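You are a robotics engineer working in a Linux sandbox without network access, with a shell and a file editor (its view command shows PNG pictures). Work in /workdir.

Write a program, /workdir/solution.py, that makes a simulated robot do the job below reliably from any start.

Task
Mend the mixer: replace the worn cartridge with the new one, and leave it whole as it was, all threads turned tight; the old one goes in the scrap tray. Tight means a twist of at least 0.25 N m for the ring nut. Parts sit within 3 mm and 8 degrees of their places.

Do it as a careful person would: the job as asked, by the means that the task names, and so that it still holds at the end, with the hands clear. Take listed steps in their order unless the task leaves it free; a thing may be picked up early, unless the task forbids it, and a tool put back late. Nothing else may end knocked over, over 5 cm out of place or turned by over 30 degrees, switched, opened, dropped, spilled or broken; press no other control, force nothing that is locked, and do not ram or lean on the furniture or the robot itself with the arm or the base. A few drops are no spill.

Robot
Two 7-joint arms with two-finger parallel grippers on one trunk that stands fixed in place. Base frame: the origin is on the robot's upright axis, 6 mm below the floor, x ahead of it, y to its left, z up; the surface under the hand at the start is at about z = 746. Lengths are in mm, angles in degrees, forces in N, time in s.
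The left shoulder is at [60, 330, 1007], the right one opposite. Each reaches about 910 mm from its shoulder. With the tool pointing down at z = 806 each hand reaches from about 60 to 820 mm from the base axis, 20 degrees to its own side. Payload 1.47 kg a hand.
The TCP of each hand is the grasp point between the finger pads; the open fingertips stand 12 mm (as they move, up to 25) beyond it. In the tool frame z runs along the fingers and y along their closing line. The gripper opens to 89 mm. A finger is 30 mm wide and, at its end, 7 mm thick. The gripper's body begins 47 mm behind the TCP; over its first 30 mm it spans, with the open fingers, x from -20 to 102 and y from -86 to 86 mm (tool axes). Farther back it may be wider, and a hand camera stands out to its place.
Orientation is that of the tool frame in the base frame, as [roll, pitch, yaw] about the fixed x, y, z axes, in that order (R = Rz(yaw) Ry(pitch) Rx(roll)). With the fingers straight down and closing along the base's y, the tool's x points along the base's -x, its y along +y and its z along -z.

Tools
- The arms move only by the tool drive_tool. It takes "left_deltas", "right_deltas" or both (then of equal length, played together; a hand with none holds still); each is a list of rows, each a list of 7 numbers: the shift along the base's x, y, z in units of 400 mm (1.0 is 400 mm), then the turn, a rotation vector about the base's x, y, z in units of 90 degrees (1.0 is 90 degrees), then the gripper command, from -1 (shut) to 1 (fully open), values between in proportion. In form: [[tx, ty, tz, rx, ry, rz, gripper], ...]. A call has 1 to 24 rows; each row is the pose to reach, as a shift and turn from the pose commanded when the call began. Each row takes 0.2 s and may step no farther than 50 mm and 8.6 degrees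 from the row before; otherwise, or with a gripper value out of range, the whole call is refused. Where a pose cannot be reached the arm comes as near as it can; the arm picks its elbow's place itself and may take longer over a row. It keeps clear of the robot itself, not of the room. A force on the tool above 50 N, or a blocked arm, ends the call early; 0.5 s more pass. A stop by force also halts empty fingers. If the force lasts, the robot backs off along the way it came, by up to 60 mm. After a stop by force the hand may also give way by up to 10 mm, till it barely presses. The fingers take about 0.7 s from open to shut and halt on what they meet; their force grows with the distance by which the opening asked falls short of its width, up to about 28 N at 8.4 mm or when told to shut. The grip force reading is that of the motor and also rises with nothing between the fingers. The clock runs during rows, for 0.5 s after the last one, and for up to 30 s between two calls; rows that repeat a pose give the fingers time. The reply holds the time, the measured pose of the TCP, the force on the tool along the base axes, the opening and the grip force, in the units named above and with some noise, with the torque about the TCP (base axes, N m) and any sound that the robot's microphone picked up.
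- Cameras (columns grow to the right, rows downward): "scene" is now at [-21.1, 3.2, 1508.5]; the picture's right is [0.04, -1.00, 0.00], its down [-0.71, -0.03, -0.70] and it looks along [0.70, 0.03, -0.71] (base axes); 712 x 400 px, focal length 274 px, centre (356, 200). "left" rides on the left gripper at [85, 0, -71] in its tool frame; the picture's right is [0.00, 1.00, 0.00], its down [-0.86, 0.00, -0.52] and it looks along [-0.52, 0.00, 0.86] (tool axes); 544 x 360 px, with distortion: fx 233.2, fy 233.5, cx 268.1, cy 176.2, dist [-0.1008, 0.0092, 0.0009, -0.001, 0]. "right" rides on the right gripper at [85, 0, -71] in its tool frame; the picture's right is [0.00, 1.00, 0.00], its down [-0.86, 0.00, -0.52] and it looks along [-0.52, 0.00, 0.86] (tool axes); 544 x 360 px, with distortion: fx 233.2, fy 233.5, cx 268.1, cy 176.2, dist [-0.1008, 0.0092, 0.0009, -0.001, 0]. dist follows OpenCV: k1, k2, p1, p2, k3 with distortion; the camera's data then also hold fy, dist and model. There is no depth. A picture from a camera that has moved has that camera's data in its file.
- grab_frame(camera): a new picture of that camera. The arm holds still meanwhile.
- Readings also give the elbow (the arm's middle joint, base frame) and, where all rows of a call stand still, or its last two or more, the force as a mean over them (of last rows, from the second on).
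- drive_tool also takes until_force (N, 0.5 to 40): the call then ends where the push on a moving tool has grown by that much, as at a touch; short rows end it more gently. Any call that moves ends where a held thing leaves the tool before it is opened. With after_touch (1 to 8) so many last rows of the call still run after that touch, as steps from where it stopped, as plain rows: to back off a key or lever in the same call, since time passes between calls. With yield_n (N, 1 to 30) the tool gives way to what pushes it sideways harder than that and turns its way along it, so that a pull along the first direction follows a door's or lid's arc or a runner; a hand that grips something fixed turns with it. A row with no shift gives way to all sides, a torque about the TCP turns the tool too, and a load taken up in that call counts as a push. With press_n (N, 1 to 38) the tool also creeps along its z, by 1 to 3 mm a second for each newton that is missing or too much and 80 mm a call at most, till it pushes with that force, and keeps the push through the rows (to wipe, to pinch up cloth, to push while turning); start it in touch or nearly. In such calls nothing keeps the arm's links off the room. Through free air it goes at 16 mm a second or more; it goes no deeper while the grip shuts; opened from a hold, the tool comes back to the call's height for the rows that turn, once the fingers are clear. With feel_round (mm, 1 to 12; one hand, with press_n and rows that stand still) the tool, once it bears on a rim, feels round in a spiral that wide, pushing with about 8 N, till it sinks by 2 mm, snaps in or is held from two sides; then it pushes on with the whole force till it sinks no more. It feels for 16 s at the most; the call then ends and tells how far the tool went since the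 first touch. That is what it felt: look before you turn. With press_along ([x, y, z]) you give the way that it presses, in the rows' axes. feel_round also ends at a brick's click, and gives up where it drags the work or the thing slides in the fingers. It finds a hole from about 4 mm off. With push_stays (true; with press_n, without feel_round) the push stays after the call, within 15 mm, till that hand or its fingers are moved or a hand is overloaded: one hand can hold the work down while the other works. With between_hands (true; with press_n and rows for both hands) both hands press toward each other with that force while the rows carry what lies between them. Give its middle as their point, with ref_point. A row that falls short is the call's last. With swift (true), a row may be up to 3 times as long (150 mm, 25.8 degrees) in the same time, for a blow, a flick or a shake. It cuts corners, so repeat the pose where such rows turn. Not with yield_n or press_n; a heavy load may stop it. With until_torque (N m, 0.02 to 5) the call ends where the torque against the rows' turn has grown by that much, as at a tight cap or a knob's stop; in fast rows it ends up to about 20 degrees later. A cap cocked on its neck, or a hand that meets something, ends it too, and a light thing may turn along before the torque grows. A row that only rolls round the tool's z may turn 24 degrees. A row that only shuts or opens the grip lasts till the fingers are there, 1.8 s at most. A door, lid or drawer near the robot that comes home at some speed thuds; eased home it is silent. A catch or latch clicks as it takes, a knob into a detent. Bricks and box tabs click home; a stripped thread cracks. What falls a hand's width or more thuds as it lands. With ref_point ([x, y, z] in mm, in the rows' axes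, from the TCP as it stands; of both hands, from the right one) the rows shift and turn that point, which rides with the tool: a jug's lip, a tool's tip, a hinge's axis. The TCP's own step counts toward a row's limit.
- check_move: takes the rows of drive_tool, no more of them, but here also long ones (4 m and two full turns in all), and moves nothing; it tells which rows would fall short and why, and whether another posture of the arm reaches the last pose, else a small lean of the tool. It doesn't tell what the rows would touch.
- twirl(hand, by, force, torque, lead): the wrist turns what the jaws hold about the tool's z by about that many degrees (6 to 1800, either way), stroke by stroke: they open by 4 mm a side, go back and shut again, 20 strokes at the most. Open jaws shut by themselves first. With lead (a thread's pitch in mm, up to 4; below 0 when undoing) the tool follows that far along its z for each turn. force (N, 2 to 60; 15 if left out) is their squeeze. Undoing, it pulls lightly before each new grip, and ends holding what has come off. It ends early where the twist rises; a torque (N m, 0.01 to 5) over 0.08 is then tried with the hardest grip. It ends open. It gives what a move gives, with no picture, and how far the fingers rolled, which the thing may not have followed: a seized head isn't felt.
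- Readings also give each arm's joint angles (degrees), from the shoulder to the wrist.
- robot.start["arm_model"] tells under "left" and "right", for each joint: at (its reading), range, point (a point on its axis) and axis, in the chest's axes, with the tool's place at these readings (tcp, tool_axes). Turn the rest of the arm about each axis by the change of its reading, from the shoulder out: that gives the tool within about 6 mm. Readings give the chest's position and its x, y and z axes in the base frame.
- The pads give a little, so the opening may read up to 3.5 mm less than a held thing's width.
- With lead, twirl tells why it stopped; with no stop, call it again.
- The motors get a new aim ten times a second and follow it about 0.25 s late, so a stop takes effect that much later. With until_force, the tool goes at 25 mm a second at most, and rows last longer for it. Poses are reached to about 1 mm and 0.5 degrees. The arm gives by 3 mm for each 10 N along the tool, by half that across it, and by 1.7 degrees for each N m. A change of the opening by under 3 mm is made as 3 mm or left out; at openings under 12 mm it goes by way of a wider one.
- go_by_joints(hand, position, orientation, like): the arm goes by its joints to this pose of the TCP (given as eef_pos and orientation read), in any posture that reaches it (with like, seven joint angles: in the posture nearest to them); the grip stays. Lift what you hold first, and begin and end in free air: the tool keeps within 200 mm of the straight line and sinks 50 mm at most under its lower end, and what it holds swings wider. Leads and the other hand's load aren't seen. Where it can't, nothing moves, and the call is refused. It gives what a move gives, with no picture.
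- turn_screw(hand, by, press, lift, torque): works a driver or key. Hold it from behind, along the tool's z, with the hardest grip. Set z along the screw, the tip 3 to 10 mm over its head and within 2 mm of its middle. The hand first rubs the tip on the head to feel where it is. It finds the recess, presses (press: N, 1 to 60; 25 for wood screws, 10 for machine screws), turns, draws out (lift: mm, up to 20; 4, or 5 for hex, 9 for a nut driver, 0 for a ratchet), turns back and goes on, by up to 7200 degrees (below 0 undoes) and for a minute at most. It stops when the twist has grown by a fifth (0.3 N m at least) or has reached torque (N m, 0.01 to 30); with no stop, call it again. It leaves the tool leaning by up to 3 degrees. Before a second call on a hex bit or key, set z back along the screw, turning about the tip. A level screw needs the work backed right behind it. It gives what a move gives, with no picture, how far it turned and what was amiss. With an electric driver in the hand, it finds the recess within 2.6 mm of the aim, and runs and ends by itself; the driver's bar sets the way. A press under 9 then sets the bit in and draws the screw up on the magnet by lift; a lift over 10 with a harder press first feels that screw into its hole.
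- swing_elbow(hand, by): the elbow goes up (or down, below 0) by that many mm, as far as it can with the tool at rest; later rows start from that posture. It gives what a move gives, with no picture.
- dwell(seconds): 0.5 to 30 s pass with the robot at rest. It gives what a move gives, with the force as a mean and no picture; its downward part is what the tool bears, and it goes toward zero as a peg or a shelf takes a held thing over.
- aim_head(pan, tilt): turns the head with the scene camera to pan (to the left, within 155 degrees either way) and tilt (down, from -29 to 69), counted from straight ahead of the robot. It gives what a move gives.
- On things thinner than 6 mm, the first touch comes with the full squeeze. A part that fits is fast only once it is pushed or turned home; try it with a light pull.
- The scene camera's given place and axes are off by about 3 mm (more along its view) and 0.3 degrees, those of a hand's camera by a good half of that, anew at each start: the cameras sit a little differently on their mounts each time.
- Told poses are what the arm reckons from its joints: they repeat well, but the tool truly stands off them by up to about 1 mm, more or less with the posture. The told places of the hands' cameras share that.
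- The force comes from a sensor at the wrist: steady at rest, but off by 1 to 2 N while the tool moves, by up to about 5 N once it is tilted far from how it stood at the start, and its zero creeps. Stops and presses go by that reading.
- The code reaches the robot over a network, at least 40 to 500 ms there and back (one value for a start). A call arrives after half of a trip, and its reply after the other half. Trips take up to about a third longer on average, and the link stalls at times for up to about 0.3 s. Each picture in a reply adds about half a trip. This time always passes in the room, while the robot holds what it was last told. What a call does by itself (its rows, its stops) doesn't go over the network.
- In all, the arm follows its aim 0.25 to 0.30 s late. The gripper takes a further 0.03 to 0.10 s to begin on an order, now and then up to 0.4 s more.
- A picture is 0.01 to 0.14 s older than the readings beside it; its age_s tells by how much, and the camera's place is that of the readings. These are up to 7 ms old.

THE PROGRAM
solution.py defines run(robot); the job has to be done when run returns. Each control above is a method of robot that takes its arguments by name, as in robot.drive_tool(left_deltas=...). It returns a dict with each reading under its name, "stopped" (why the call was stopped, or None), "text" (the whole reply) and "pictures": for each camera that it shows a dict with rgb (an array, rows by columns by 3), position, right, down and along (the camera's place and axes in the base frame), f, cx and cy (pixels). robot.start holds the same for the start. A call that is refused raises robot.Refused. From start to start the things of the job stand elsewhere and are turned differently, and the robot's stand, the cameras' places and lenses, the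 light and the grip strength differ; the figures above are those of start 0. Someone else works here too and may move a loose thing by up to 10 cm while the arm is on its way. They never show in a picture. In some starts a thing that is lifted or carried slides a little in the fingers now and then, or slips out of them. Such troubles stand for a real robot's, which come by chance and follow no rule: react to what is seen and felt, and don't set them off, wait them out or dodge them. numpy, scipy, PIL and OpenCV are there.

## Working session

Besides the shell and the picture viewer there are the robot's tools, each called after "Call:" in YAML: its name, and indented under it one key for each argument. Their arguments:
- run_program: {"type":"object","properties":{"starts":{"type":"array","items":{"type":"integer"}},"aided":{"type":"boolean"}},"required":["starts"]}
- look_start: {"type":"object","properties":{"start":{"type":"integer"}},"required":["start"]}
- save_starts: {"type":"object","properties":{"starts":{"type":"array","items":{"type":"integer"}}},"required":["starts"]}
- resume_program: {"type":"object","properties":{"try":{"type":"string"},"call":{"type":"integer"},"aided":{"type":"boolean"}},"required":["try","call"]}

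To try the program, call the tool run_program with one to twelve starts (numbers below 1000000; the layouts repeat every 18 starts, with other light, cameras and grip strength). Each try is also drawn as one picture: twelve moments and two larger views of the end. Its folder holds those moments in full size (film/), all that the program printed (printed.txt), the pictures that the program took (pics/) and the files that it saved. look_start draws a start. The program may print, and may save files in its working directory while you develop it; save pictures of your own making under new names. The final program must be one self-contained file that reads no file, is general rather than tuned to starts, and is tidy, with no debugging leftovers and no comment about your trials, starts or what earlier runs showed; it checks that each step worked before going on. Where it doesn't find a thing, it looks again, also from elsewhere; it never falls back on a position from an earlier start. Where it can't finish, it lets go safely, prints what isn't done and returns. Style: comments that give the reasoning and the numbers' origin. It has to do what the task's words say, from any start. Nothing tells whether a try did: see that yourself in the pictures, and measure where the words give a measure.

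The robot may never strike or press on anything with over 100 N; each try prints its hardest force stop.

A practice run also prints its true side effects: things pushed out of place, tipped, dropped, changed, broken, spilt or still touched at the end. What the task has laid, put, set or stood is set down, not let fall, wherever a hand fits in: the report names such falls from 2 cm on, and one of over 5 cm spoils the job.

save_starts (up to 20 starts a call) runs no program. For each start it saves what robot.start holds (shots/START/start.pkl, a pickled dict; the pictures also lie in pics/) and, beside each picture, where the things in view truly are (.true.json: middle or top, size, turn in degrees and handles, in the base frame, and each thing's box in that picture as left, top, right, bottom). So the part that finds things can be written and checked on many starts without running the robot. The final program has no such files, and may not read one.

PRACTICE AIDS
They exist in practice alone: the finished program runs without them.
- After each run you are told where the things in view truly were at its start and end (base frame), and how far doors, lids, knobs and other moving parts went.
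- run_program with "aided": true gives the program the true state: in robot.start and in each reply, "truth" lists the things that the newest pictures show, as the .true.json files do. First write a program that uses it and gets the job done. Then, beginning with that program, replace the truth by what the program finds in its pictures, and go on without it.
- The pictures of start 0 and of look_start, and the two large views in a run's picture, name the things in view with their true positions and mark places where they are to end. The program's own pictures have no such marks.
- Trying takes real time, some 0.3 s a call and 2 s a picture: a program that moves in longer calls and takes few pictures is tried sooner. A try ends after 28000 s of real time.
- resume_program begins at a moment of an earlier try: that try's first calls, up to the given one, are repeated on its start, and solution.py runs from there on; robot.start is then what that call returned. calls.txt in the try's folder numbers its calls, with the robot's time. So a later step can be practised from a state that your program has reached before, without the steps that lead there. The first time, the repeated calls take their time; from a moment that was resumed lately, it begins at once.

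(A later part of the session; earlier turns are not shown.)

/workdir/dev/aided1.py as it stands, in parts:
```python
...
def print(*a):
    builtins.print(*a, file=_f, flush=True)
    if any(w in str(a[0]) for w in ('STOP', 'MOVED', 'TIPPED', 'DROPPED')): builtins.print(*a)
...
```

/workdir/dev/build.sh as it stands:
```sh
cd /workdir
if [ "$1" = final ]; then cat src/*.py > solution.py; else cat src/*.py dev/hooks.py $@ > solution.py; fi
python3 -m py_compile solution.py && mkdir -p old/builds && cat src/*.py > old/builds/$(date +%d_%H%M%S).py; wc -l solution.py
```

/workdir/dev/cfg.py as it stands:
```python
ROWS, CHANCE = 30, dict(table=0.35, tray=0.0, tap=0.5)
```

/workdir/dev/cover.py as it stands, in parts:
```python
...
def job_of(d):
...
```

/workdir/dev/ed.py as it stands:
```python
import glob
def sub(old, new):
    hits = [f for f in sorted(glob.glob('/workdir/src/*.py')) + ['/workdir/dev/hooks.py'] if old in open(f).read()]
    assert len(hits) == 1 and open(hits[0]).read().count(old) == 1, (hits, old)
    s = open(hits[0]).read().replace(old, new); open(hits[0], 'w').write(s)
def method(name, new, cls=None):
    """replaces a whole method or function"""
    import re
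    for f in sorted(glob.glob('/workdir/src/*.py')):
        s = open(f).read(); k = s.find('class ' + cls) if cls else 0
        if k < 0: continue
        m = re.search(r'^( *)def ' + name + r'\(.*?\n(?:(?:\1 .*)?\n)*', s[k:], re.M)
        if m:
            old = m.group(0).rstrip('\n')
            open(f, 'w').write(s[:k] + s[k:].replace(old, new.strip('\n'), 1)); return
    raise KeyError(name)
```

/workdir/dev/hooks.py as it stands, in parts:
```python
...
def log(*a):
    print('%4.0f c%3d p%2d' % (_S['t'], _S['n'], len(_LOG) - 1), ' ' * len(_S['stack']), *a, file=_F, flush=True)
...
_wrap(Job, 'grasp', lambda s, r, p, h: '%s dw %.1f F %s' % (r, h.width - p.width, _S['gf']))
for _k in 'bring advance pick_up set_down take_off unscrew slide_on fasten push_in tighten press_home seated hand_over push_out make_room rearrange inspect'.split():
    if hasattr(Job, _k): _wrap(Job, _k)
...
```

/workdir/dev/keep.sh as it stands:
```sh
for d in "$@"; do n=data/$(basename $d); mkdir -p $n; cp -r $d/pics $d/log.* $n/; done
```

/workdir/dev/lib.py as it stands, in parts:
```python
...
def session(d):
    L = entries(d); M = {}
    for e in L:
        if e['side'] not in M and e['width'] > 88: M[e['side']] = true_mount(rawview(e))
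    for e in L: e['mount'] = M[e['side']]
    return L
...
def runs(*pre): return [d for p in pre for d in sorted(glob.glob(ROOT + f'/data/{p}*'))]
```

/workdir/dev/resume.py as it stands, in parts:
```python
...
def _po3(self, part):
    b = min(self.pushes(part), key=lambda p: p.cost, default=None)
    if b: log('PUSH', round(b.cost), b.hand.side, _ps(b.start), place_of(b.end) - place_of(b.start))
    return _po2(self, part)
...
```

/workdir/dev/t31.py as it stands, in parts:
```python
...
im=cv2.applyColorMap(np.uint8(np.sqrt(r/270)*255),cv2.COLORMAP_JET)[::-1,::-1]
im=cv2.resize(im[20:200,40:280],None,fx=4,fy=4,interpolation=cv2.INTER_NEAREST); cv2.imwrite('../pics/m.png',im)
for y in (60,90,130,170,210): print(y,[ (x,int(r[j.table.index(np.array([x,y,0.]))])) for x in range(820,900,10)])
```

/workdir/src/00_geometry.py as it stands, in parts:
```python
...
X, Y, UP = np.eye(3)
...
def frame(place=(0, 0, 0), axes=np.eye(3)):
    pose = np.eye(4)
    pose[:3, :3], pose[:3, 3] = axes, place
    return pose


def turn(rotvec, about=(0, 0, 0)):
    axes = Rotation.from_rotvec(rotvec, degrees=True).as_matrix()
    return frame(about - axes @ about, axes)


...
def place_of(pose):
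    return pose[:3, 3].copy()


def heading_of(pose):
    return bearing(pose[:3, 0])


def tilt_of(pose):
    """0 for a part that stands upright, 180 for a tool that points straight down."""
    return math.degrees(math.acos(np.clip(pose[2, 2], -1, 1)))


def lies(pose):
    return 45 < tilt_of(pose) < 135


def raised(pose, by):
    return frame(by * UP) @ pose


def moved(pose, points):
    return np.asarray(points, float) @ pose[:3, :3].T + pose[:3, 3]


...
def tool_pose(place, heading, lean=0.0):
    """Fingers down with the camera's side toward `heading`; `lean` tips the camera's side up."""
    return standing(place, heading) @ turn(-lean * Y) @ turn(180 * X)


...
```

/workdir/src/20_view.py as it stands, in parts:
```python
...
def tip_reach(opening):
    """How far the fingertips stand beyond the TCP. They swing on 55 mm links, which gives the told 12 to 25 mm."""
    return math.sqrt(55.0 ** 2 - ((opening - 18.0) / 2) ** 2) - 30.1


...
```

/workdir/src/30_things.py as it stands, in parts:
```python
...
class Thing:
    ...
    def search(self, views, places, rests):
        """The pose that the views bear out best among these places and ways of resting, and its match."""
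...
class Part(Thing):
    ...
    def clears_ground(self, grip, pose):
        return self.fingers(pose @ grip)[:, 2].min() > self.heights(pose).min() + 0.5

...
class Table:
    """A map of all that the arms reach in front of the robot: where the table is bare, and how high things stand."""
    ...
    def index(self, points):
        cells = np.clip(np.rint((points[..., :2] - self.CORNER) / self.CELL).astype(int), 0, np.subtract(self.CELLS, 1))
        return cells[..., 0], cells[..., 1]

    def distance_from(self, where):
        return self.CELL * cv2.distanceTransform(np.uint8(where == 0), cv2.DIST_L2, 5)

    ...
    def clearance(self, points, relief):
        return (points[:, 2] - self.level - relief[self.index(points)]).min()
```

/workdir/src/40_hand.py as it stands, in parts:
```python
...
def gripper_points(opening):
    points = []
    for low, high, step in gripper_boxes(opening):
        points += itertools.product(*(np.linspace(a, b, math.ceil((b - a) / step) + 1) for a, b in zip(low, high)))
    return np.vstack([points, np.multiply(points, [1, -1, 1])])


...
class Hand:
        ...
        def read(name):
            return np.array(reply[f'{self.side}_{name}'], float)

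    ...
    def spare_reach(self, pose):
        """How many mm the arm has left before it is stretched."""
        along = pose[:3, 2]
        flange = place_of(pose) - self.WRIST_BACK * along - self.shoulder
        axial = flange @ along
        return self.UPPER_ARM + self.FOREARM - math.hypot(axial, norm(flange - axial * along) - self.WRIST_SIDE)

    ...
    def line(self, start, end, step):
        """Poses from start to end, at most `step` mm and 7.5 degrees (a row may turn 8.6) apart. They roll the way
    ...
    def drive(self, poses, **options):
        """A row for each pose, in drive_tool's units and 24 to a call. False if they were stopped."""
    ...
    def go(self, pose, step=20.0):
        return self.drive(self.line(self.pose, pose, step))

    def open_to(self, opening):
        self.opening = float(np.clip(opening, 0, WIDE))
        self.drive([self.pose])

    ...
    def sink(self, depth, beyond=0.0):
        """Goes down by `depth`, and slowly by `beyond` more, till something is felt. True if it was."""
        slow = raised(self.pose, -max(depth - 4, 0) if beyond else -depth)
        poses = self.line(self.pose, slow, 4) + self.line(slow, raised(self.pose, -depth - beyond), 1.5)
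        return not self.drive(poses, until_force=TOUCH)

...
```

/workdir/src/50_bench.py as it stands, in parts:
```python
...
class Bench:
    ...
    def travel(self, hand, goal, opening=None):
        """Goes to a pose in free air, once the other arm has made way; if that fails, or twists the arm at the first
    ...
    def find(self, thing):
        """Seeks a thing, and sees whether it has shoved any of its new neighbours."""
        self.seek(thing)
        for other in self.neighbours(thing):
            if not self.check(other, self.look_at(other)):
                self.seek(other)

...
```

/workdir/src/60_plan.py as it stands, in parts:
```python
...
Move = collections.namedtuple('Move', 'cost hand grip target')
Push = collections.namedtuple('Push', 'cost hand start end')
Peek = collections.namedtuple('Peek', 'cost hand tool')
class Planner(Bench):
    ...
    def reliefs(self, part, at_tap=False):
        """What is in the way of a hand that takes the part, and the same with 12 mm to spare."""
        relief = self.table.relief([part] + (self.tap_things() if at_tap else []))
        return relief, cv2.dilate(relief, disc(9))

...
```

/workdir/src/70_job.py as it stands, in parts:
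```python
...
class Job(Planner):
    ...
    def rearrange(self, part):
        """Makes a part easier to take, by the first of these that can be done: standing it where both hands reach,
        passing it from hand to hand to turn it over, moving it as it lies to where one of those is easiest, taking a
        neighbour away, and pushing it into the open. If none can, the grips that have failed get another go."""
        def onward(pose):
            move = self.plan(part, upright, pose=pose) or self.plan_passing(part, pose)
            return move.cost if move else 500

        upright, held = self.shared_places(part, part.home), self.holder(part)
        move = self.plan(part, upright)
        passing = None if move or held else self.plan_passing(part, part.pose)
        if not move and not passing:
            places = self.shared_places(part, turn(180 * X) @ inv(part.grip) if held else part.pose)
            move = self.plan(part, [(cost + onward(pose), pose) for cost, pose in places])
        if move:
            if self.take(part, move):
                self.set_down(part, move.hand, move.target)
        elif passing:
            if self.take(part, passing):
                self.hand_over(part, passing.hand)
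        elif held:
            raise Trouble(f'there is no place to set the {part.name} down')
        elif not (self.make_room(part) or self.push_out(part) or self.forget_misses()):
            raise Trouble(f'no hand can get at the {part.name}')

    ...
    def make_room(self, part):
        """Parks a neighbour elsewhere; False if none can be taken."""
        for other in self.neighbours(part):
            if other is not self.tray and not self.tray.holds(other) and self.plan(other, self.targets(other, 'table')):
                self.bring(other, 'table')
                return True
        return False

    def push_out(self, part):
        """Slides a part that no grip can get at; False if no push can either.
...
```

```bash
cd /workdir/dev; cat cover2.py; cat > t40.py <<'EOF'
from cover import *
d=runs(sys.argv[1])[0]; L=session(d); j,T=job_of(d); e=L[int(sys.argv[2])]
for n,t in T.items(): t.pose=np.array(e['poses'][n])
p=T[sys.argv[3]]; print(place_of(p.pose),tilt_of(p.pose))
rel=j.reliefs(p)
C=collections.Counter(); best=[]
for cost,grip in p.all_grips:
    if not p.clears_ground(grip,p.pose): C['ground']+=1; continue
    for hand in j.hands:
        tool=p.pose@grip
        lean = math.degrees(math.atan2(tool[2, 0], -tool[2, 2]))
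        if abs(tool[2, 1]) > math.sin(math.radians(45)) or not -48 < lean < 69: C['lean']+=1; continue
        wrist, spare = hand.wrist(tool), min(hand.spare_reach(tool), hand.spare_reach(raised(tool, 60)))
        pts=moved(tool, np.vstack([gripper_points(round(o)) for o in (p.span,p.width)]))
        cl=j.table.clearance(pts,rel[0])
        best.append((hand.side,cost,round(lean),round(math.degrees(math.asin(tool[2,1]))),round(heading_of(tool)),np.round(wrist),round(spare),round(cl)))
print(C)
for b in sorted([b for b in best if b[0]=='left'],key=lambda b:-min(b[-1]+3,b[-2]-6))[:14]: print(b)
im=cv2.applyColorMap(np.uint8(np.clip(rel[0]*3,0,255)),cv2.COLORMAP_JET); im[j.table.index(moved(p.pose,p.shape.points))]=255
cv2.imwrite('../pics/m.png',cv2.resize(im[100:230,220:380][::-1,::-1],None,fx=4,fy=4,interpolation=0))
EOF
python3 t40.py 070_start370 57 lever
```

```text
"""planning coverage for fallen parts, all round the tap"""
from cover import *
def sample(j,T,name,face):
    order=['lever','dome','stop ring','ring nut','worn cartridge']
    for k,n in enumerate(order): T[n].pose=T[n].home if k>order.index(name) else standing((300,600,j.table.level))
    p=T[name]; rel=cv2.erode(j.table.relief([p]),disc(3))
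    while True:
        r,a=random.uniform(40,140),random.uniform(-180,180)
        P=frame(moved(j.tap.pose@turn(a*UP),r*X))@turn(random.uniform(0,360)*UP)@[np.eye(4),p.lying@turn(random.choice(p.rolls)*UP),p.upturned][face]
        c=j.table.clearance(moved(P,p.shape.points),rel)
        if c>-7.5: p.pose=raised(P,3.7*(c<-3)); return p
def trial(j,p):
    out=[]
    j.take=lambda p,m: True
    j.hand_over=lambda p,h: out.append('pass')
    j.set_down=lambda p,h,t,*a: out.append('up' if tilt_of(t)<5 else 'aslies')
    def push(p):
        c,h,a,b=min(j.pushes(p),key=lambda x:x[0],default=[math.inf]*4)
        if c==math.inf: out.append('FAIL')
        else: out.append('push'); p.pose=frame(0.9*(place_of(b)-place_of(a)))@p.pose
    j.push_out=push
    while len(out)<5 and (not out or out[-1]=='push'): j.rearrange(p)
    return out
if __name__=='__main__':
    random.seed(int(sys.argv[1])); F=[]; C=collections.defaultdict(collections.Counter)
    for d in runs('043')[int(sys.argv[1])%2::2]:
        j,T=job_of(d)
        for name,face in (('lever',0),('lever',2),('dome',0),('dome',2),('stop ring',0),('ring nut',0),('ring nut',2),('worn cartridge',1),('worn cartridge',1)):
            for _ in range(4):
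                p=sample(j,T,name,face); state={n:t.pose for n,t in T.items()}; P=p.pose
                out=trial(j,p); C[name,face]['+'.join(out)]+=1
                if out[-1] in('FAIL','push'): F.append((d,name,state)); print(d[-3:],name,face,place_of(P).round(),place_of(inv(j.tap.pose)@P).round(),round(heading_of(inv(j.tap.pose)@P)),len(out),flush=True)
    for k,v in C.items(): print(k,dict(v))
    pickle.dump(F,open(f'/tmp/fail{sys.argv[1]}.pkl','wb'))
[779.52 269.52 760.88] 89.99999999999999
Counter({'ground': 1167, 'lean': 2})
('left', 35, 0, 12, 126, array([ 51.,  11., 140.]), 37, -17)
('left', 20, 0, 12, 126, array([ 50.,  11., 140.]), 36, -23)
('left', 35, 0, 2, 126, array([ 70.,   1., 132.]), 3, -29)
('left', 20, 0, 2, 126, array([ 69.,   1., 132.]), 3, -35)
('left', 35, 0, 22, 126, array([ 39.,  25., 152.]), 68, -48)
('left', 35, 0, -8, 126, array([ 83.,  -5., 128.]), -33, -68)
('left', 20, 0, -8, 126, array([ 82.,  -5., 128.]), -32, -74)
('left', 35, 0, -22, -54, array([ 39.,  25., -28.]), 68, -76)
('left', 35, 0, -12, -54, array([ 51.,  11., -40.]), 37, -94)
('left', 35, 0, -18, 126, array([ 91., -11., 126.]), -70, -96)
('left', 20, 28, 12, 132, array([ 90.,  26., 147.]), -61, -97)
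('left', 20, 0, -12, -54, array([ 50.,  11., -40.]), 36, -100)
('left', 20, 0, -18, 126, array([ 90., -11., 126.]), -68, -102)
('left', 35, 0, -2, -54, array([ 70.,   1., -48.]), 3, -115)
```

View /workdir/pics/m.png

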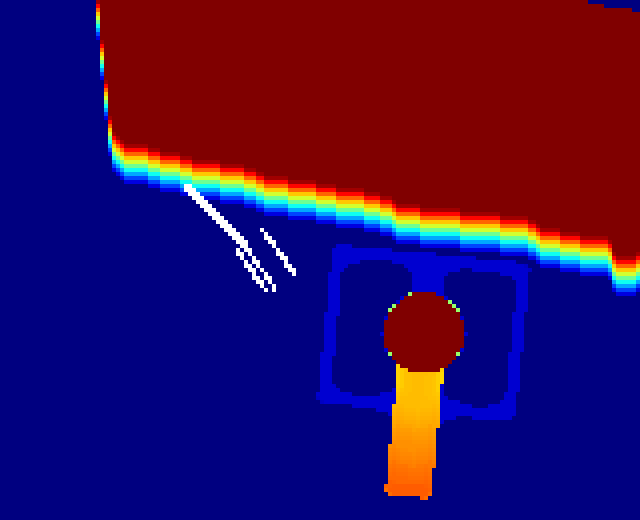

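```bash
cd /workdir/dev; cat > t41.py <<'EOF'
import glob,re,collections,pickle
import numpy as np
R=[]
for f in sorted(glob.glob('../data/0[3-9]*/log.txt')):
    L=open(f).read().split('\n'); tap=None
    for k,l in enumerate(L):
        m=re.search(r'measure_tap [\d.]+ \[ *([-\d.]+) +([-\d.]+) +([-\d.]+) *\]',l)
        if m: tap=np.array(m.groups(),float)
        m=re.search(r'advance (.*) RAISED Lost',l)
        if m and tap is not None:
            for q,n in enumerate(L[k:k+60]):
                g=re.search(r'find '+m.group(1)+r' None m[\d.]+ \[ *([-\d.]+) +([-\d.]+) +([-\d.]+) *\] h([-\d.]+) t([\d.]+)',n)
                if g:
                    v=np.array(g.groups(),float)
                    rest=' '.join(L[k+q:k+q+80]).split('grasp')[0]
                    R.append((f.split('/')[2],m.group(1),*(v[:3]-tap).round(),round(v[4]),'push_out' in rest)); break
print(len(R)); pickle.dump(R,open('falls.pkl','wb'))
print(collections.Counter((r[1],r[5]//45) for r in R))
for r in R:
    if r[2]>25 or r[-1]: print(*r)
EOF
python3 t41.py
```

```text
268
Counter({('stop ring', 0): 48, ('lever', 0): 38, ('dome', 4): 35, ('dome', 0): 27, ('ring nut', 0): 27, ('new cartridge', 2): 18, ('lever', 2): 14, ('worn cartridge', 0): 12, ('lever', 3): 11, ('lever', 4): 9, ('dome', 2): 7, ('worn cartridge', 2): 6, ('new cartridge', 0): 5, ('ring nut', 4): 4, ('lever', 1): 2, ('stop ring', 2): 1, ('worn cartridge', 1): 1, ('dome', 1): 1, ('ring nut', 2): 1, ('ring nut', 1): 1})
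030_start156 dome -88.0 -13.0 26.0 90 True
030_start158 dome 64.0 192.0 34.0 180 False
030_start158 lever 154.0 -143.0 20.0 90 True
032_start180 worn cartridge 23.0 -228.0 16.0 90 True
032_start181 new cartridge 28.0 -89.0 18.0 96 True
032_start181 new cartridge -170.0 -72.0 17.0 90 True
032_start182 new cartridge -9.0 -68.0 16.0 90 True
043_start222 ring nut 29.0 -138.0 -2.0 0 False
044_start224 dome -1.0 2.0 -1.0 0 True
044_start229 lever 63.0 212.0 26.0 175 False
044_start231 lever 179.0 -64.0 20.0 90 True
045_start220 lever -133.0 -7.0 0.0 0 True
045_start223 lever -179.0 -137.0 2.0 0 True
045_start229 lever -88.0 -15.0 21.0 88 True
045_start230 dome 12.0 68.0 24.0 90 True
045_start231 dome 162.0 -195.0 0.0 0 False
061_start333 new cartridge -109.0 -77.0 17.0 90 True
064_start335 stop ring 47.0 -60.0 5.0 0 False
064_start339 worn cartridge 54.0 -112.0 16.0 90 False
064_start340 lever 83.0 122.0 23.0 180 False
064_start340 dome 51.0 435.0 34.0 180 False
068_start347 dome 114.0 103.0 35.0 180 False
068_start350 new cartridge 26.0 -304.0 16.0 90 False
068_start355 new cartridge 100.0 -91.0 16.0 90 True
068_start355 new cartridge 68.0 -64.0 16.0 90 False
068_start356 lever 45.0 249.0 -2.0 0 False
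068_start357 new cartridge -25.0 -155.0 19.0 90 True
068_start358 lever 79.0 174.0 18.0 90 False
068_start358 lever 85.0 203.0 24.0 180 False
070_start370 lever 61.0 109.0 21.0 90 True
```

```bash
cd /workdir; cp -r src old/src_before_drag; cd dev; cat > e2.py <<'EOF'
from ed import *
method('pushes', '''
    def shoves(self, part):
        """Ways to slide the part by 45 mm, touching it low enough not to tip it: the shut fingertips begin 5 mm behind
        it, or the fingers pinch it as it lies. The cheapest leave it with the most room, and nearer to the robot."""
        def holds(tip, way):
            """Openings with their tool poses."""
            tool = tip @ frame(-tip_reach(0) * UP)
            tool = raised(tool, height - moved(tool, gripper_points(0))[:, 2].min())
            fingers, between = moved(tool, gripper_points(0)), moved(inv(tool), points)[:, 1]
            if np.ptp(between) < 60:                                       # wider open, the fingertips stand too high
                yield np.ptp(between) + 10, tool @ frame((between.min() + between.max()) / 2 * Y)
            back = (points[np.abs(np.cross(points - place_of(tip), way)[:, 2]) < 18] @ way).min()
            front = (fingers[fingers[:, 2] < height + tall] @ way).max()
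            if front < middle @ way + 25:                                  # or else the camera or the body comes first
                yield 0, frame((back - 5 - front) * way) @ tool

        reliefs = self.reliefs(part)
        room = self.table.distance_from(reliefs[0] > Table.LOW)
        points, middle = moved(part.pose, part.shape.points), moved(part.pose, 0.4 * part.tall * UP)
        tall = np.ptp(points[:, 2])
        height = points[:, 2].min() + min(0.45 * tall, 9)
        for course, aside in itertools.product(range(0, 360, 15), (0, -10, 10)):
            way, across = turn(course * UP)[:3, :2].T
            now, *later = (self.table.clearance(points + gone * way, reliefs[0]) for gone in (0, 15, 30, 45))
            if min(later) < min(now, -4) - 1.5:                            # it would run into something
                continue
            gain = room[self.table.index(points + 45 * way)].mean() - 12 * way[0]
            for side, lean, cant in itertools.product(range(0, 360, 30), (0, 12, -12, 28, -28, 45, 60), (0, -19, 19)):
                tip = tool_pose(middle + aside * across, course + side, lean) @ turn(cant * X)
                cost = abs(cant) + 0.3 * abs(side % 180 - 90) + 2 * abs(aside) - 2 * gain
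                for (opening, start), hand in itertools.product(holds(tip, way), self.hands):
                    stops = [frame(gone * way) @ start for gone in (0, 25, 50)]
                    effort = max(self.effort(hand, stop, [opening], reliefs) for stop in stops)
                    if effort < math.inf:
                        yield Shove(cost + effort, hand, opening, start, stops[-1])
''')
sub("Push = collections.namedtuple('Push', 'cost hand start end')", "Shove = collections.namedtuple('Shove', 'cost hand opening start end')")
method('push_out', '''
    def shove_out(self, part):
        """Slides a part that no grip can get at; False if that can't be done either.
        8 N move any of them, and stop the hand if it is wedged."""
        shove = min(self.shoves(part), key=lambda shove: shove.cost, default=None)
        if not shove:
            return False
        _, hand, opening, start, end = shove
        hand.misses.append(start)
        self.travel(hand, raised(start, 60), opening)
        if not hand.sink(60):
            hand.open_to(0)
            hand.drive(hand.line(hand.pose, end, 3), until_force=8)
            hand.open_to(opening)
        hand.go(frame(place_of(hand.pose) + 0.1 * (place_of(start) - place_of(end)), start[:3, :3]))
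        hand.go(raised(hand.pose, 60))
        self.find(part)
        return True
''')
sub("self.make_room(part) or self.push_out(part)", "self.make_room(part) or self.shove_out(part)")
sub("and pushing it into the open.", "and sliding it into the open.")
sub("hand_over push_out make_room", "hand_over shove_out make_room")
EOF
python3 e2.py; grep -l push_out *.py *.sh
cat > t42.py <<'EOF'
from cover import *
d=runs(sys.argv[1])[0]; L=session(d); j,T=job_of(d)
for k in sys.argv[3:]:
    e=L[int(k)]
    for n,t in T.items(): t.pose=np.array(e['poses'][n])
    p=T[sys.argv[2]]; print(place_of(p.pose),tilt_of(p.pose)); t0=time.time()
    S=sorted(j.shoves(p),key=lambda s:s.cost); print(len(S),time.time()-t0)
    for s in S[:4]+[s for s in S if not s.opening][:2]:
        print(round(s.cost),s.hand.side,round(s.opening),place_of(s.start).round(),round(heading_of(s.start)),round(math.degrees(math.atan2(s.start[2,0],-s.start[2,2]))),round(math.degrees(math.asin(s.start[2,1]))),(place_of(s.end)-place_of(s.start)).round())
EOF
python3 t42.py 070_start370 lever 57 61
```

```text
brief.py
cover.py
cover2.py
e2.py
exp1.py
mkresume.py
resume.py
t41.py
[779.52 269.52 760.88] 89.99999999999999
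337 5.941826581954956
-137 left 48 [766. 281. 776.] -150 -12 0 [-43.  25.   0.]
-122 left 46 [765. 280. 777.] 45 13 19 [-48.  13.   0.]
-116 left 51 [768. 281. 775.] 60 0 19 [-43.  25.   0.]
-115 left 46 [765. 280. 777.] 45 13 19 [-35.  35.   0.]
-47 left 0 [786. 346. 776.] 165 -12 0 [-13. -48.   0.]
-40 left 0 [785. 341. 776.] 135 -12 0 [-13. -48.   0.]
[787.86 255.38 758.53] 89.99999999999999
110 5.403005123138428
-91 left 60 [771. 269. 773.] -150 -12 0 [-43.  25.   0.]
-81 left 52 [770. 267. 774.] 45 13 19 [-48.  13.   0.]
-79 left 49 [770. 258. 773.] 60 0 19 [-43.  25.   0.]
-72 left 52 [770. 267. 774.] 45 13 19 [-35.  35.   0.]
-4 left 0 [781. 321. 773.] 135 -12 0 [-13. -48.   0.]
-4 left 0 [793. 341. 772.] 75 0 19 [-13. -48.   0.]
```

```bash
cd /workdir/dev; sed -i 's/push_out/shove_out/g; s/self\.pushes/self.shoves/; s/j\.pushes/j.shoves/' brief.py cover.py cover2.py mkresume.py; sed -i "s/b.hand.side, _ps(b.start)/b.hand.side, round(b.opening), _ps(b.start)/" mkresume.py; sed -i 's/c,h,a,b=min(j.shoves(p),key=lambda x:x\[0\],default=\[math.inf\]\*4)/c,h,o,a,b=min(j.shoves(p),key=lambda x:x[0],default=[math.inf]*5)/' cover.py cover2.py; cat story.sh; python3 mkresume.py 070_start370 57 lever 8; cd ..; sh dev/build.sh dev/resume.py; sed -n '366,374p' runs/070_start370/calls.txt | cut -c1-120
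```

```text
# story.sh LOG [from time] [lines]
awk -v t=${2:-0} '$1>=t' $1 | grep -v -E "plan .*None|RAISED Lost|advance|rearrange|sightings|confirm.*True|sink False|strain|check .*True|pick_up.*True" | cut -c1-165 | tr -s ' ' | sed 's/([0-9]*s cpu)//' | awk '/ plan /{p=$0;next} {if(p)print p; p=""; print}' | head -${3:-30}
1865 solution.py
366 933.9 s drive_tool
367 934.1 s grab_frame
368 939.9 s drive_tool
369 942.6 s drive_tool
370 942.9 s grab_frame
371 958.8 s drive_tool
372 960.4 s drive_tool
373 964.4 s drive_tool
374 968.5 s drive_tool
```

Call:
resume_program:
  try: "070_start370"
  call: 370
  aided: true

```text
start 370: the program ran to its end; ended at 1249 s after 110 calls; force stops 0; side effects: none; picture: runs/071_start370/film.png
truly, at the start (base frame, mm): new cartridge middle [722.0, 24.0, 776.0], turned -36.0 degrees; dome cover middle [719.0, 161.0, 840.0], turned -96.0 degrees; tap lever middle [689.0, 164.0, 874.0], turned -96.0 degrees; scrap top [582.0, -149.0, 743.0], turned -124.0 degrees; scrap tray middle [582.0, -149.0, 753.0], turned -124.0 degrees
truly, at the end (base frame, mm): dome cover middle [719.0, 161.0, 840.0], turned -100.0 degrees; tap lever middle [689.0, 163.0, 874.0], turned -95.0 degrees; worn cartridge middle [582.0, -145.0, 780.0], turned -119.0 degrees; scrap top [582.0, -149.0, 743.0], turned -124.0 degrees; leaflet middle [894.0, 170.0, 864.0], turned -102.0 degrees; scrap tray middle [582.0, -149.0, 753.0], turned -124.0 degrees
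```

```bash
cd /workdir; sh dev/story.sh runs/071_start370/log.txt 0 40; cat dev/drops2.py
```

```text
 995 c 9 p 3 find lever None m0.60 [779.8 269.4 760.9] h36.5 t90.0 ERR [-1.5 0.3 -0.2] yaw -89.5 truetilt 90 
 995 c 9 p 3 plan lever left cost 26 side 49 lean -90 -> [583. -3. 760.9] h6.5 t90.0 
 995 c 9 p 3 make_room lever False 
 995 c 9 p 3 PUSH -137 left 49 [765.8 281.1 775.7] h-150.0 t168.0 [-43.3 25. 0. ]
1097 c 29 p 7 find lever None m0.46 [730.9 297.3 758.7] h27.9 t90.0 ERR [-1.3 -1.2 -2.4] yaw -92.1 truetilt 90 
1097 c 29 p 7 shove_out lever True 
1097 c 29 p 7 plan lever left cost 29 side 68 lean -90 -> [730.9 297.3 758.7] h27.9 t90.0 
1123 c 42 p 9 grasp lever True dw -0.6 F 27.5 
1135 c 49 p10 regard lever m0.64 d[ 1.9 0.1 -2.8] rot[-0. 0.7 0. ] ERR [1. 1.5 1. ] yaw -92.4 truetilt 90 
1150 c 54 p11 hand_over sees [ 0.1 -0.8 -1. ] m0.69
1155 c 56 p11 grasp lever True dw -0.6 F 27.7 
1165 c 61 p11 hand_over lever None 
1165 c 61 p11 plan lever right cost 14 side 170 lean -0 -> [562. 33. 740.] h174.5 t0.0 
1174 c 64 p12 regard lever m0.86 d[-0.1 -0.2 -0. ] rot[ 0. -0. 1.] ERR [ 0.7 -0.1 -0.3] yaw -0.3 truetilt 2 
1179 c 66 p12 sink True gap 0.3 
1182 c 69 p13 set_down lever True 
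1182 c 69 p13 plan lever left cost 5 side 160 lean 0 -> [718.7 160.5 859.2] h174.5 t0.0 
1209 c 82 p15 grasp lever True dw 0.0 F 27.9 
1218 c 87 p16 regard lever m0.78 d[ 0.1 0. -0. ] rot[0. 0. 0.9] ERR [ 0.7 0.4 -0.5] yaw -0.6 truetilt 0 
1228 c 93 p16 sink True gap 0.7 
1228 c 93 p16 slide_on lever True 
1236 c 99 p16 sink True 
1244 c106 p16 said: heard: snap
1247 c108 p16 press_home lever True 
1248 c110 p17 rise 0.25 score 117 next 59
1248 c110 p17 seated lever True 
1248 c110 p17 fasten lever True 
1248 c110 p17 END cpu 133

# ================= random drops in any carrying row (dev only)
import random, os
random.seed(os.urandom(8))
_drive = Hand.drive
def _dr(self, poses, **options):
    top = _S['stack'][-1] if _S['stack'] else ''
    if self.load and len(poses) > 3 and not top.startswith(('strain', 'push_in', 'hand_over')) and 'press_n' not in options and _S.get('left', 0) > 0:
        _S['left'] -= len(poses) * (0.3 if options else 1)
        if _S['left'] <= 0:
            k = random.randint(1, len(poses) - 2); part = self.load
            if not _drive(self, poses[:k], **options): return False
            self.opening = self.width + random.uniform(4, 8)
            try: _drive(self, poses[k:k + 2])
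            except Lost: pass
            part.pose, self.load = self.pose @ inv(part.grip), None
            log('DROPPED', top, _ps(part.pose), 'from tap %.0f' % apart(part.pose, part.home))
            self.open_to(self.opening)
            raise Lost
    return _drive(self, poses, **options)
Hand.drive = _dr
_bring = Job.bring
def _b(self, part, goal):
    _S['left'] = random.uniform(0.1, ROWS) if random.random() < CHANCE[goal] else 0
    return _bring(self, part, goal)
Job.bring = _b
```

```bash
cd /workdir; echo "ROWS, CHANCE = 30, dict(table=0.25, tray=0.3, tap=0.4)" > dev/cfg.py; sh dev/build.sh dev/drops2.py dev/cfg.py
```

```text
1869 solution.py
```

Call:
run_program:
  starts: [371,372,373,374,375,376,377,378,379,380,381,382]
  aided: true

```text
start 371: the program ran to its end; ended at 1399 s after 551 calls; force stops 0; side effects: none; picture: runs/072_start371/film.png
truly, at the start (base frame, mm): new cartridge middle [576.0, 206.0, 768.0], turned 123.0 degrees; dome cover middle [703.0, 304.0, 834.0], turned -84.0 degrees; tap lever middle [673.0, 300.0, 867.0], turned -84.0 degrees; scrap top [546.0, 56.0, 735.0], turned -102.0 degrees
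truly, at the end (base frame, mm): dome cover middle [703.0, 304.0, 834.0], turned -84.0 degrees; tap lever middle [673.0, 300.0, 867.0], turned -84.0 degrees; worn cartridge middle [547.0, 56.0, 772.0], turned -130.0 degrees; scrap top [546.0, 56.0, 735.0], turned -102.0 degrees

start 372: the program ran to its end; ended at 1335 s after 588 calls; force stops 0; side effects: none; picture: runs/072_start372/film.png
truly, at the start (base frame, mm): new cartridge middle [745.0, -64.0, 779.0], turned 55.0 degrees; dome cover middle [678.0, 74.0, 844.0], turned -90.0 degrees; tap lever middle [648.0, 74.0, 877.0], turned -90.0 degrees; scrap top [666.0, -233.0, 747.0], turned -169.0 degrees
truly, at the end (base frame, mm): dome cover middle [678.0, 74.0, 844.0], turned -87.0 degrees; tap lever middle [648.0, 75.0, 877.0], turned -92.0 degrees; worn cartridge middle [665.0, -233.0, 783.0], turned -110.0 degrees; scrap top [666.0, -233.0, 747.0], turned -169.0 degrees

start 373: the program ran to its end; ended at 655 s after 263 calls; force stops 0; side effects: none; picture: runs/072_start373/film.png
truly, at the start (base frame, mm): new cartridge middle [793.0, 91.0, 777.0], turned 104.0 degrees; dome cover middle [706.0, 196.0, 841.0], turned -86.0 degrees; tap lever middle [676.0, 194.0, 875.0], turned -86.0 degrees; scrap top [624.0, 30.0, 745.0], turned 108.0 degrees; scrap tray middle [624.0, 30.0, 754.0], turned 108.0 degrees
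truly, at the end (base frame, mm): new cartridge middle [793.0, 91.0, 777.0], turned 104.0 degrees; hot stop ring middle [647.0, 448.0, 745.0], turned -87.0 degrees; ring nut middle [493.0, 0.0, 748.0], turned -85.0 degrees; dome cover middle [502.0, 351.0, 759.0], turned -87.0 degrees; tap lever middle [641.0, 346.0, 755.0], turned -86.0 degrees; worn cartridge middle [499.0, -105.0, 777.0], turned -80.0 degrees; scrap top [622.0, 29.0, 745.0], turned 108.0 degrees
Stopped: the worn cartridge does not get to the tray. Not done: worn cartridge to the tray; new cartridge to the tap; ring nut to the tap; stop ring to the tap; dome to the tap; lever to the tap.

start 374: the program ran to its end; ended at 1435 s after 550 calls; force stops 0; side effects: none; picture: runs/072_start374/film.png
truly, at the start (base frame, mm): new cartridge middle [652.0, -27.0, 766.0], turned 163.0 degrees; dome cover middle [719.0, 103.0, 826.0], turned -83.0 degrees; tap lever middle [691.0, 100.0, 857.0], turned -83.0 degrees; scrap top [889.0, -163.0, 735.0], turned -110.0 degrees
truly, at the end (base frame, mm): dome cover middle [719.0, 103.0, 826.0], turned -64.0 degrees; tap lever middle [691.0, 100.0, 857.0], turned -83.0 degrees; worn cartridge middle [887.0, -160.0, 769.0], turned -164.0 degrees; scrap top [889.0, -163.0, 735.0], turned -110.0 degrees

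start 375: the program ran to its end; ended at 1168 s after 489 calls; force stops 0; side effects: none; picture: runs/072_start375/film.png
truly, at the start (base frame, mm): new cartridge middle [540.0, 200.0, 777.0], turned -164.0 degrees; dome cover middle [686.0, 278.0, 840.0], turned -84.0 degrees; tap lever middle [657.0, 275.0, 873.0], turned -84.0 degrees; scrap top [602.0, -56.0, 745.0], turned -59.0 degrees; scrap tray middle [602.0, -56.0, 755.0], turned -59.0 degrees
truly, at the end (base frame, mm): dome cover middle [686.0, 278.0, 840.0], turned -79.0 degrees; tap lever middle [657.0, 275.0, 873.0], turned -83.0 degrees; worn cartridge middle [601.0, -54.0, 781.0], turned -117.0 degrees; scrap top [602.0, -56.0, 745.0], turned -59.0 degrees

start 376: the program ran to its end; ended at 809 s after 370 calls; force stops 0; side effects: none; picture: runs/072_start376/film.png
truly, at the start (base frame, mm): new cartridge middle [719.0, 37.0, 768.0], turned -21.0 degrees; dome cover middle [699.0, 164.0, 829.0], turned -93.0 degrees; tap lever middle [671.0, 165.0, 860.0], turned -93.0 degrees; scrap top [571.0, -50.0, 738.0], turned 136.0 degrees; scrap tray middle [571.0, -50.0, 747.0], turned 136.0 degrees
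truly, at the end (base frame, mm): dome cover middle [699.0, 164.0, 829.0], turned -90.0 degrees; tap lever middle [671.0, 165.0, 860.0], turned -93.0 degrees; worn cartridge middle [572.0, -48.0, 772.0], turned -116.0 degrees; scrap top [571.0, -50.0, 738.0], turned 136.0 degrees

start 377: the program ran to its end; ended at 1199 s after 528 calls; force stops 1, the hardest at 50 N; side effects: none; picture: runs/072_start377/film.png
truly, at the start (base frame, mm): new cartridge middle [648.0, -88.0, 786.0], turned 77.0 degrees; dome cover middle [686.0, 119.0, 852.0], turned -88.0 degrees; tap lever middle [655.0, 118.0, 886.0], turned -88.0 degrees; scrap top [788.0, -75.0, 752.0], turned -97.0 degrees
truly, at the end (base frame, mm): dome cover middle [686.0, 119.0, 852.0], turned -178.0 degrees; tap lever middle [655.0, 118.0, 886.0], turned -88.0 degrees; worn cartridge middle [792.0, -74.0, 790.0], turned 95.0 degrees; scrap top [788.0, -75.0, 752.0], turned -97.0 degrees

start 378: the program ran to its end; ended at 965 s after 426 calls; force stops 0; side effects: none; picture: runs/072_start378/film.png
truly, at the start (base frame, mm): new cartridge middle [689.0, -25.0, 781.0], turned 138.0 degrees; dome cover middle [703.0, 111.0, 842.0], turned -91.0 degrees; tap lever middle [673.0, 112.0, 874.0], turned -91.0 degrees; scrap top [674.0, -177.0, 749.0], turned -114.0 degrees; scrap tray middle [674.0, -177.0, 759.0], turned -114.0 degrees
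truly, at the end (base frame, mm): dome cover middle [703.0, 111.0, 842.0], turned -84.0 degrees; tap lever middle [673.0, 111.0, 874.0], turned -91.0 degrees; worn cartridge middle [673.0, -173.0, 784.0], turned -115.0 degrees; scrap top [674.0, -177.0, 749.0], turned -114.0 degrees

start 379: the program ran to its end; ended at 751 s after 328 calls; force stops 0; side effects: none; picture: runs/072_start379/film.png
truly, at the start (base frame, mm): new cartridge middle [722.0, -26.0, 779.0], turned 88.0 degrees; dome cover middle [680.0, 137.0, 844.0], turned -88.0 degrees; tap lever middle [649.0, 136.0, 878.0], turned -88.0 degrees; scrap top [611.0, -83.0, 746.0], turned -5.0 degrees; scrap tray middle [611.0, -83.0, 756.0], turned -5.0 degrees
truly, at the end (base frame, mm): dome cover middle [680.0, 137.0, 844.0], turned -89.0 degrees; tap lever middle [649.0, 136.0, 878.0], turned -88.0 degrees; worn cartridge middle [612.0, -80.0, 783.0], turned -111.0 degrees; scrap top [611.0, -83.0, 746.0], turned -5.0 degrees

start 380: the program ran to its end; ended at 1166 s after 450 calls; force stops 1, the hardest at 50 N; side effects: none; picture: runs/072_start380/film.png
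truly, at the start (base frame, mm): new cartridge middle [693.0, 118.0, 770.0], turned -87.0 degrees; dome cover middle [690.0, 208.0, 830.0], turned -92.0 degrees; tap lever middle [661.0, 209.0, 862.0], turned -92.0 degrees; scrap top [568.0, 48.0, 740.0], turned -85.0 degrees; scrap tray middle [568.0, 48.0, 749.0], turned -85.0 degrees
truly, at the end (base frame, mm): dome cover middle [690.0, 208.0, 830.0], turned -91.0 degrees; tap lever middle [661.0, 210.0, 862.0], turned -93.0 degrees; worn cartridge middle [567.0, 49.0, 774.0], turned -73.0 degrees; scrap top [566.0, 48.0, 740.0], turned -84.0 degrees

start 381: the program ran to its end; ended at 1016 s after 431 calls; force stops 0; side effects: none; picture: runs/072_start381/film.png
truly, at the start (base frame, mm): new cartridge middle [642.0, -207.0, 768.0], turned -112.0 degrees; dome cover middle [710.0, 128.0, 831.0], turned -88.0 degrees; tap lever middle [680.0, 127.0, 864.0], turned -88.0 degrees; scrap top [806.0, -190.0, 736.0], turned -76.0 degrees
truly, at the end (base frame, mm): dome cover middle [710.0, 128.0, 831.0], turned -88.0 degrees; tap lever middle [680.0, 127.0, 864.0], turned -87.0 degrees; worn cartridge middle [806.0, -187.0, 772.0], turned -152.0 degrees; scrap top [806.0, -190.0, 736.0], turned -76.0 degrees

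start 382: the program ran to its end; ended at 1307 s after 480 calls; force stops 0; side effects: none; picture: runs/072_start382/film.png
truly, at the start (base frame, mm): new cartridge middle [657.0, -19.0, 770.0], turned -110.0 degrees; dome cover middle [717.0, 88.0, 832.0], turned -92.0 degrees; tap lever middle [688.0, 90.0, 864.0], turned -92.0 degrees; scrap top [584.0, -162.0, 739.0], turned 55.0 degrees; scrap tray middle [584.0, -162.0, 748.0], turned 55.0 degrees
truly, at the end (base frame, mm): dome cover middle [717.0, 88.0, 832.0], turned -92.0 degrees; tap lever middle [688.0, 90.0, 864.0], turned -92.0 degrees; worn cartridge middle [585.0, -160.0, 774.0], turned -109.0 degrees; scrap top [584.0, -162.0, 739.0], turned 55.0 degrees
```

```bash
cd /workdir; N=0 python3 dev/brief.py 072 | grep == ; grep -c "DROPPED " runs/072*/log.txt | tr '\n' ' ' | sed 's/runs.072_start//g; s/.log.txt//g'; echo; sh dev/story.sh runs/072_start373/log.txt 350 60
```

```text
== 072_start371 1399 c551 p85  END cpu 278
== 072_start372 1335 c588 p90  END cpu 210
== 072_start373  655 c263 p50  END cpu 197
== 072_start374 1435 c550 p79  END cpu 189
== 072_start375 1168 c489 p73  END cpu 248
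== 072_start376  809 c370 p52  END cpu 145
== 072_start377 1199 c528 p84  END cpu 244
== 072_start378  965 c426 p67  END cpu 206
== 072_start379  751 c328 p41  END cpu 163
== 072_start380 1166 c450 p71  END cpu 198
== 072_start381 1016 c431 p60  END cpu 227
== 072_start382 1307 c480 p89  END cpu 480
371:4 372:2 373:1 374:2 375:1 376:2 377:3 378:5 379:1 380:2 381:3 382:2 
 363 c114 p20 said: fingers rolled: -360.0 | strokes: 3 | stopped: it has come off its thread and is still held
 367 c118 p20 unscrew ring nut True 
 368 c119 p20 take_off ring nut True 
 377 c122 p21 regard ring nut m0.80 d[-1. 0. 4.4] rot[-0. 0.6 0. ] ERR [-0.3 0.8 0.4] yaw -1.6 truetilt 1 
 382 c124 p21 sink True gap -1.6 
 384 c127 p22 set_down ring nut True 
 384 c127 p22 bring ring nut None 
 384 c127 p22 plan worn cartridge left cost 1 side 160 lean 0 -> [624.7 32.6 739.3] h167.8 t0.0 
 394 c132 p22 grasp worn cartridge True dw 0.1 F 28.3 
 407 c145 p22 take_off worn cartridge True 
 409 c147 p22 DROPPED set_down worn cartridge [673.6 131.4 867.9] h177.3 t0.1 from tap 73
 468 c160 p27 find worn cartridge None m0.46 [692.2 26.7 742.2] h-107.6 t0.0 ERR [-0.2 -0.7 1.1] yaw 0.4 truetilt 0 
 468 c160 p27 plan worn cartridge left cost 11 side 80 lean 5 -> [624.8 31.2 739.3] h-102.2 t0.0 
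 484 c172 p29 grasp worn cartridge True dw 0.1 F 27.8 
 491 c177 p30 regard worn cartridge m0.75 d[ 0.2 -0.3 0. ] rot[-0.1 -0. 1.2] ERR [0.7 0.8 2.1] yaw -0.8 truetilt 0 
 496 c179 p30 sink True gap 4.8 
 496 c179 p30 set_down worn cartridge False 
 496 c179 p30 plan worn cartridge left cost 6 side 81 lean 5 -> [623.6 30.4 739.3] h-103.3 t0.0 
 498 c181 p31 regard worn cartridge m0.73 d[ 0. -0.1 0. ] rot[-0.1 -0. 1.2] ERR [0.3 0.5 2.4] yaw -2.2 truetilt 0 
 504 c183 p31 sink True gap 4.5 
 504 c183 p31 set_down worn cartridge False 
 504 c183 p31 plan worn cartridge left cost 6 side 83 lean 5 -> [622.2 30.1 739.3] h-116.8 t0.0 
 507 c185 p32 regard worn cartridge m0.69 d[-0. -0.1 0. ] rot[-0.1 -0. 0.7] ERR [0.3 0.6 1.7] yaw -2.4 truetilt 0 
 513 c187 p32 sink True gap 4.6 
 513 c187 p32 set_down worn cartridge False 
 513 c187 p32 plan worn cartridge left cost 6 side 83 lean 5 -> [622.3 30.3 739.3] h-117.3 t0.0 
 515 c189 p33 regard worn cartridge m0.69 d[-0.1 -0.1 0. ] rot[-0.1 -0. 1.6] ERR [1. 1.1 2.3] yaw -5.1 truetilt 0 
 520 c191 p33 sink True gap 4.6 
 520 c191 p33 set_down worn cartridge False 
 520 c191 p33 plan worn cartridge left cost 5 side 85 lean 5 -> [622.3 30.3 739.3] h-117.2 t0.0 
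 522 c193 p34 regard worn cartridge m0.71 d[-0. -0. 0.] rot[-0.1 -0. 1.3] ERR [0.6 0.9 2.4] yaw -6.4 truetilt 0 
 528 c195 p34 sink True gap 4.6 
 528 c195 p34 set_down worn cartridge False 
 528 c195 p34 plan worn cartridge left cost 5 side 86 lean 5 -> [622.4 30.4 739.3] h-117.1 t0.0 
 529 c197 p35 regard worn cartridge m0.73 d[-0. -0. 0.] rot[-0.1 -0. 1. ] ERR [0.7 1.2 1.8] yaw -6.8 truetilt 0 
 535 c199 p35 sink True gap 4.7 
 535 c199 p35 set_down worn cartridge False 
 535 c199 p35 plan worn cartridge left cost 5 side 87 lean 5 -> [622.6 30.3 739.3] h-117.2 t0.0 
 537 c201 p36 regard worn cartridge m0.75 d[-0. 0. 0.] rot[ 0. 0. -0.3] ERR [1. 0.9 1.8] yaw -7.0 truetilt 0 
 542 c203 p36 sink True gap 4.3 
 542 c203 p36 set_down worn cartridge False 
 542 c203 p36 plan worn cartridge left cost 5 side 87 lean 5 -> [622.5 30.1 739.3] h-117.0 t0.0 
 544 c205 p37 regard worn cartridge m0.74 d[0. 0. 0.] rot[ 0. 0. -0.5] ERR [0.9 0.8 2. ] yaw -6.5 truetilt 0 
 550 c207 p37 sink True gap 4.7 
 550 c207 p37 set_down worn cartridge False 
 550 c207 p37 plan worn cartridge left cost 5 side 86 lean 5 -> [622.5 30.5 739.3] h-117.1 t0.0 
 551 c209 p38 regard worn cartridge m0.73 d[-0.2 0. -0. ] rot[-0. -0. 0.5] ERR [1.2 1.2 1.7] yaw -6.8 truetilt 0 
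 557 c211 p38 sink True gap 4.3 
 557 c211 p38 set_down worn cartridge False 
 557 c211 p38 plan worn cartridge left cost 5 side 87 lean 5 -> [622.7 30.4 739.3] h-117.2 t0.0 
 559 c213 p39 regard worn cartridge m0.73 d[-0. -0. -0.] rot[ 0. 0. -0.2] ERR [0.8 0.5 1.5] yaw -7.1 truetilt 0 
 564 c215 p39 sink True gap 4.3 
 564 c215 p39 set_down worn cartridge False 
 564 c215 p39 plan worn cartridge left cost 5 side 87 lean 5 -> [622.7 30.3 739.3] h-117.0 t0.0 
 566 c217 p40 regard worn cartridge m0.75 d[-0.1 -0. -0. ] rot[ 0. 0. -0.2] ERR [0.5 1.2 1.5] yaw -6.9 truetilt 0 
 572 c219 p40 sink True gap 4.4 
 572 c219 p40 set_down worn cartridge False 
 572 c219 p40 plan worn cartridge left cost 5 side 87 lean 5 -> [622.7 30.4 739.3] h-117.3 t0.0 
 573 c221 p41 regard worn cartridge m0.74 d[ 0. 0. -0.] rot[-0. -0. 0.3] ERR [0.8 0.7 1.6] yaw -7.7 truetilt 0 
 580 c223 p41 sink True gap 4.4 
```

```bash
cd /workdir; for s in 377 380; do grep -v "plan " runs/072_start$s/log.txt | grep -B4 -A3 -i -E "above 50|force on the tool" | cut -c1-210; echo; done
```

```text
 785 c312 p50  bring ring nut None (5s cpu)
 785 c312 p50      make_room stop ring False 
 826 c315 p50       sink False 
 828 c316 p50         said: stopped in row 1 (left hand): the held thing left the tool; the commanded pose is now the measured one
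 830 c317 p50         said: stopped in row 11 (left hand): the force on the tool passed its limit at 50 N (the readings are from after the stop); the commanded pose is now the measured one
 843 c325 p52        sightings stop ring 0.85:571,153,749:t0 
 857 c330 p54         sightings stop ring 0.89:570,153,749:t0 
 857 c330 p54        confirm stop ring True 

1124 c426 p69     regard lever m0.81 d[ 0.2 -0.   0. ] rot[ 0.  -0.   0.3] ERR [ 1.3  0.  -0.3] yaw 0.2 truetilt 0 
1132 c429 p69     sink True gap 1.3 
1132 c429 p69    slide_on lever True 
1140 c434 p69      sink True 
1147 c440 p69         said: heard: snap | stopped in row 2 (left hand): the force on the tool passed its limit at 50 N (the readings are from after the stop); the commanded pose is now the measured 
1147 c440 p69      strain -1 True n7 gone 1.0 peak 17.6 side 5.8 
1148 c441 p69     press_home lever True 
1150 c443 p70         rise 0.25 score 90 next 53
```

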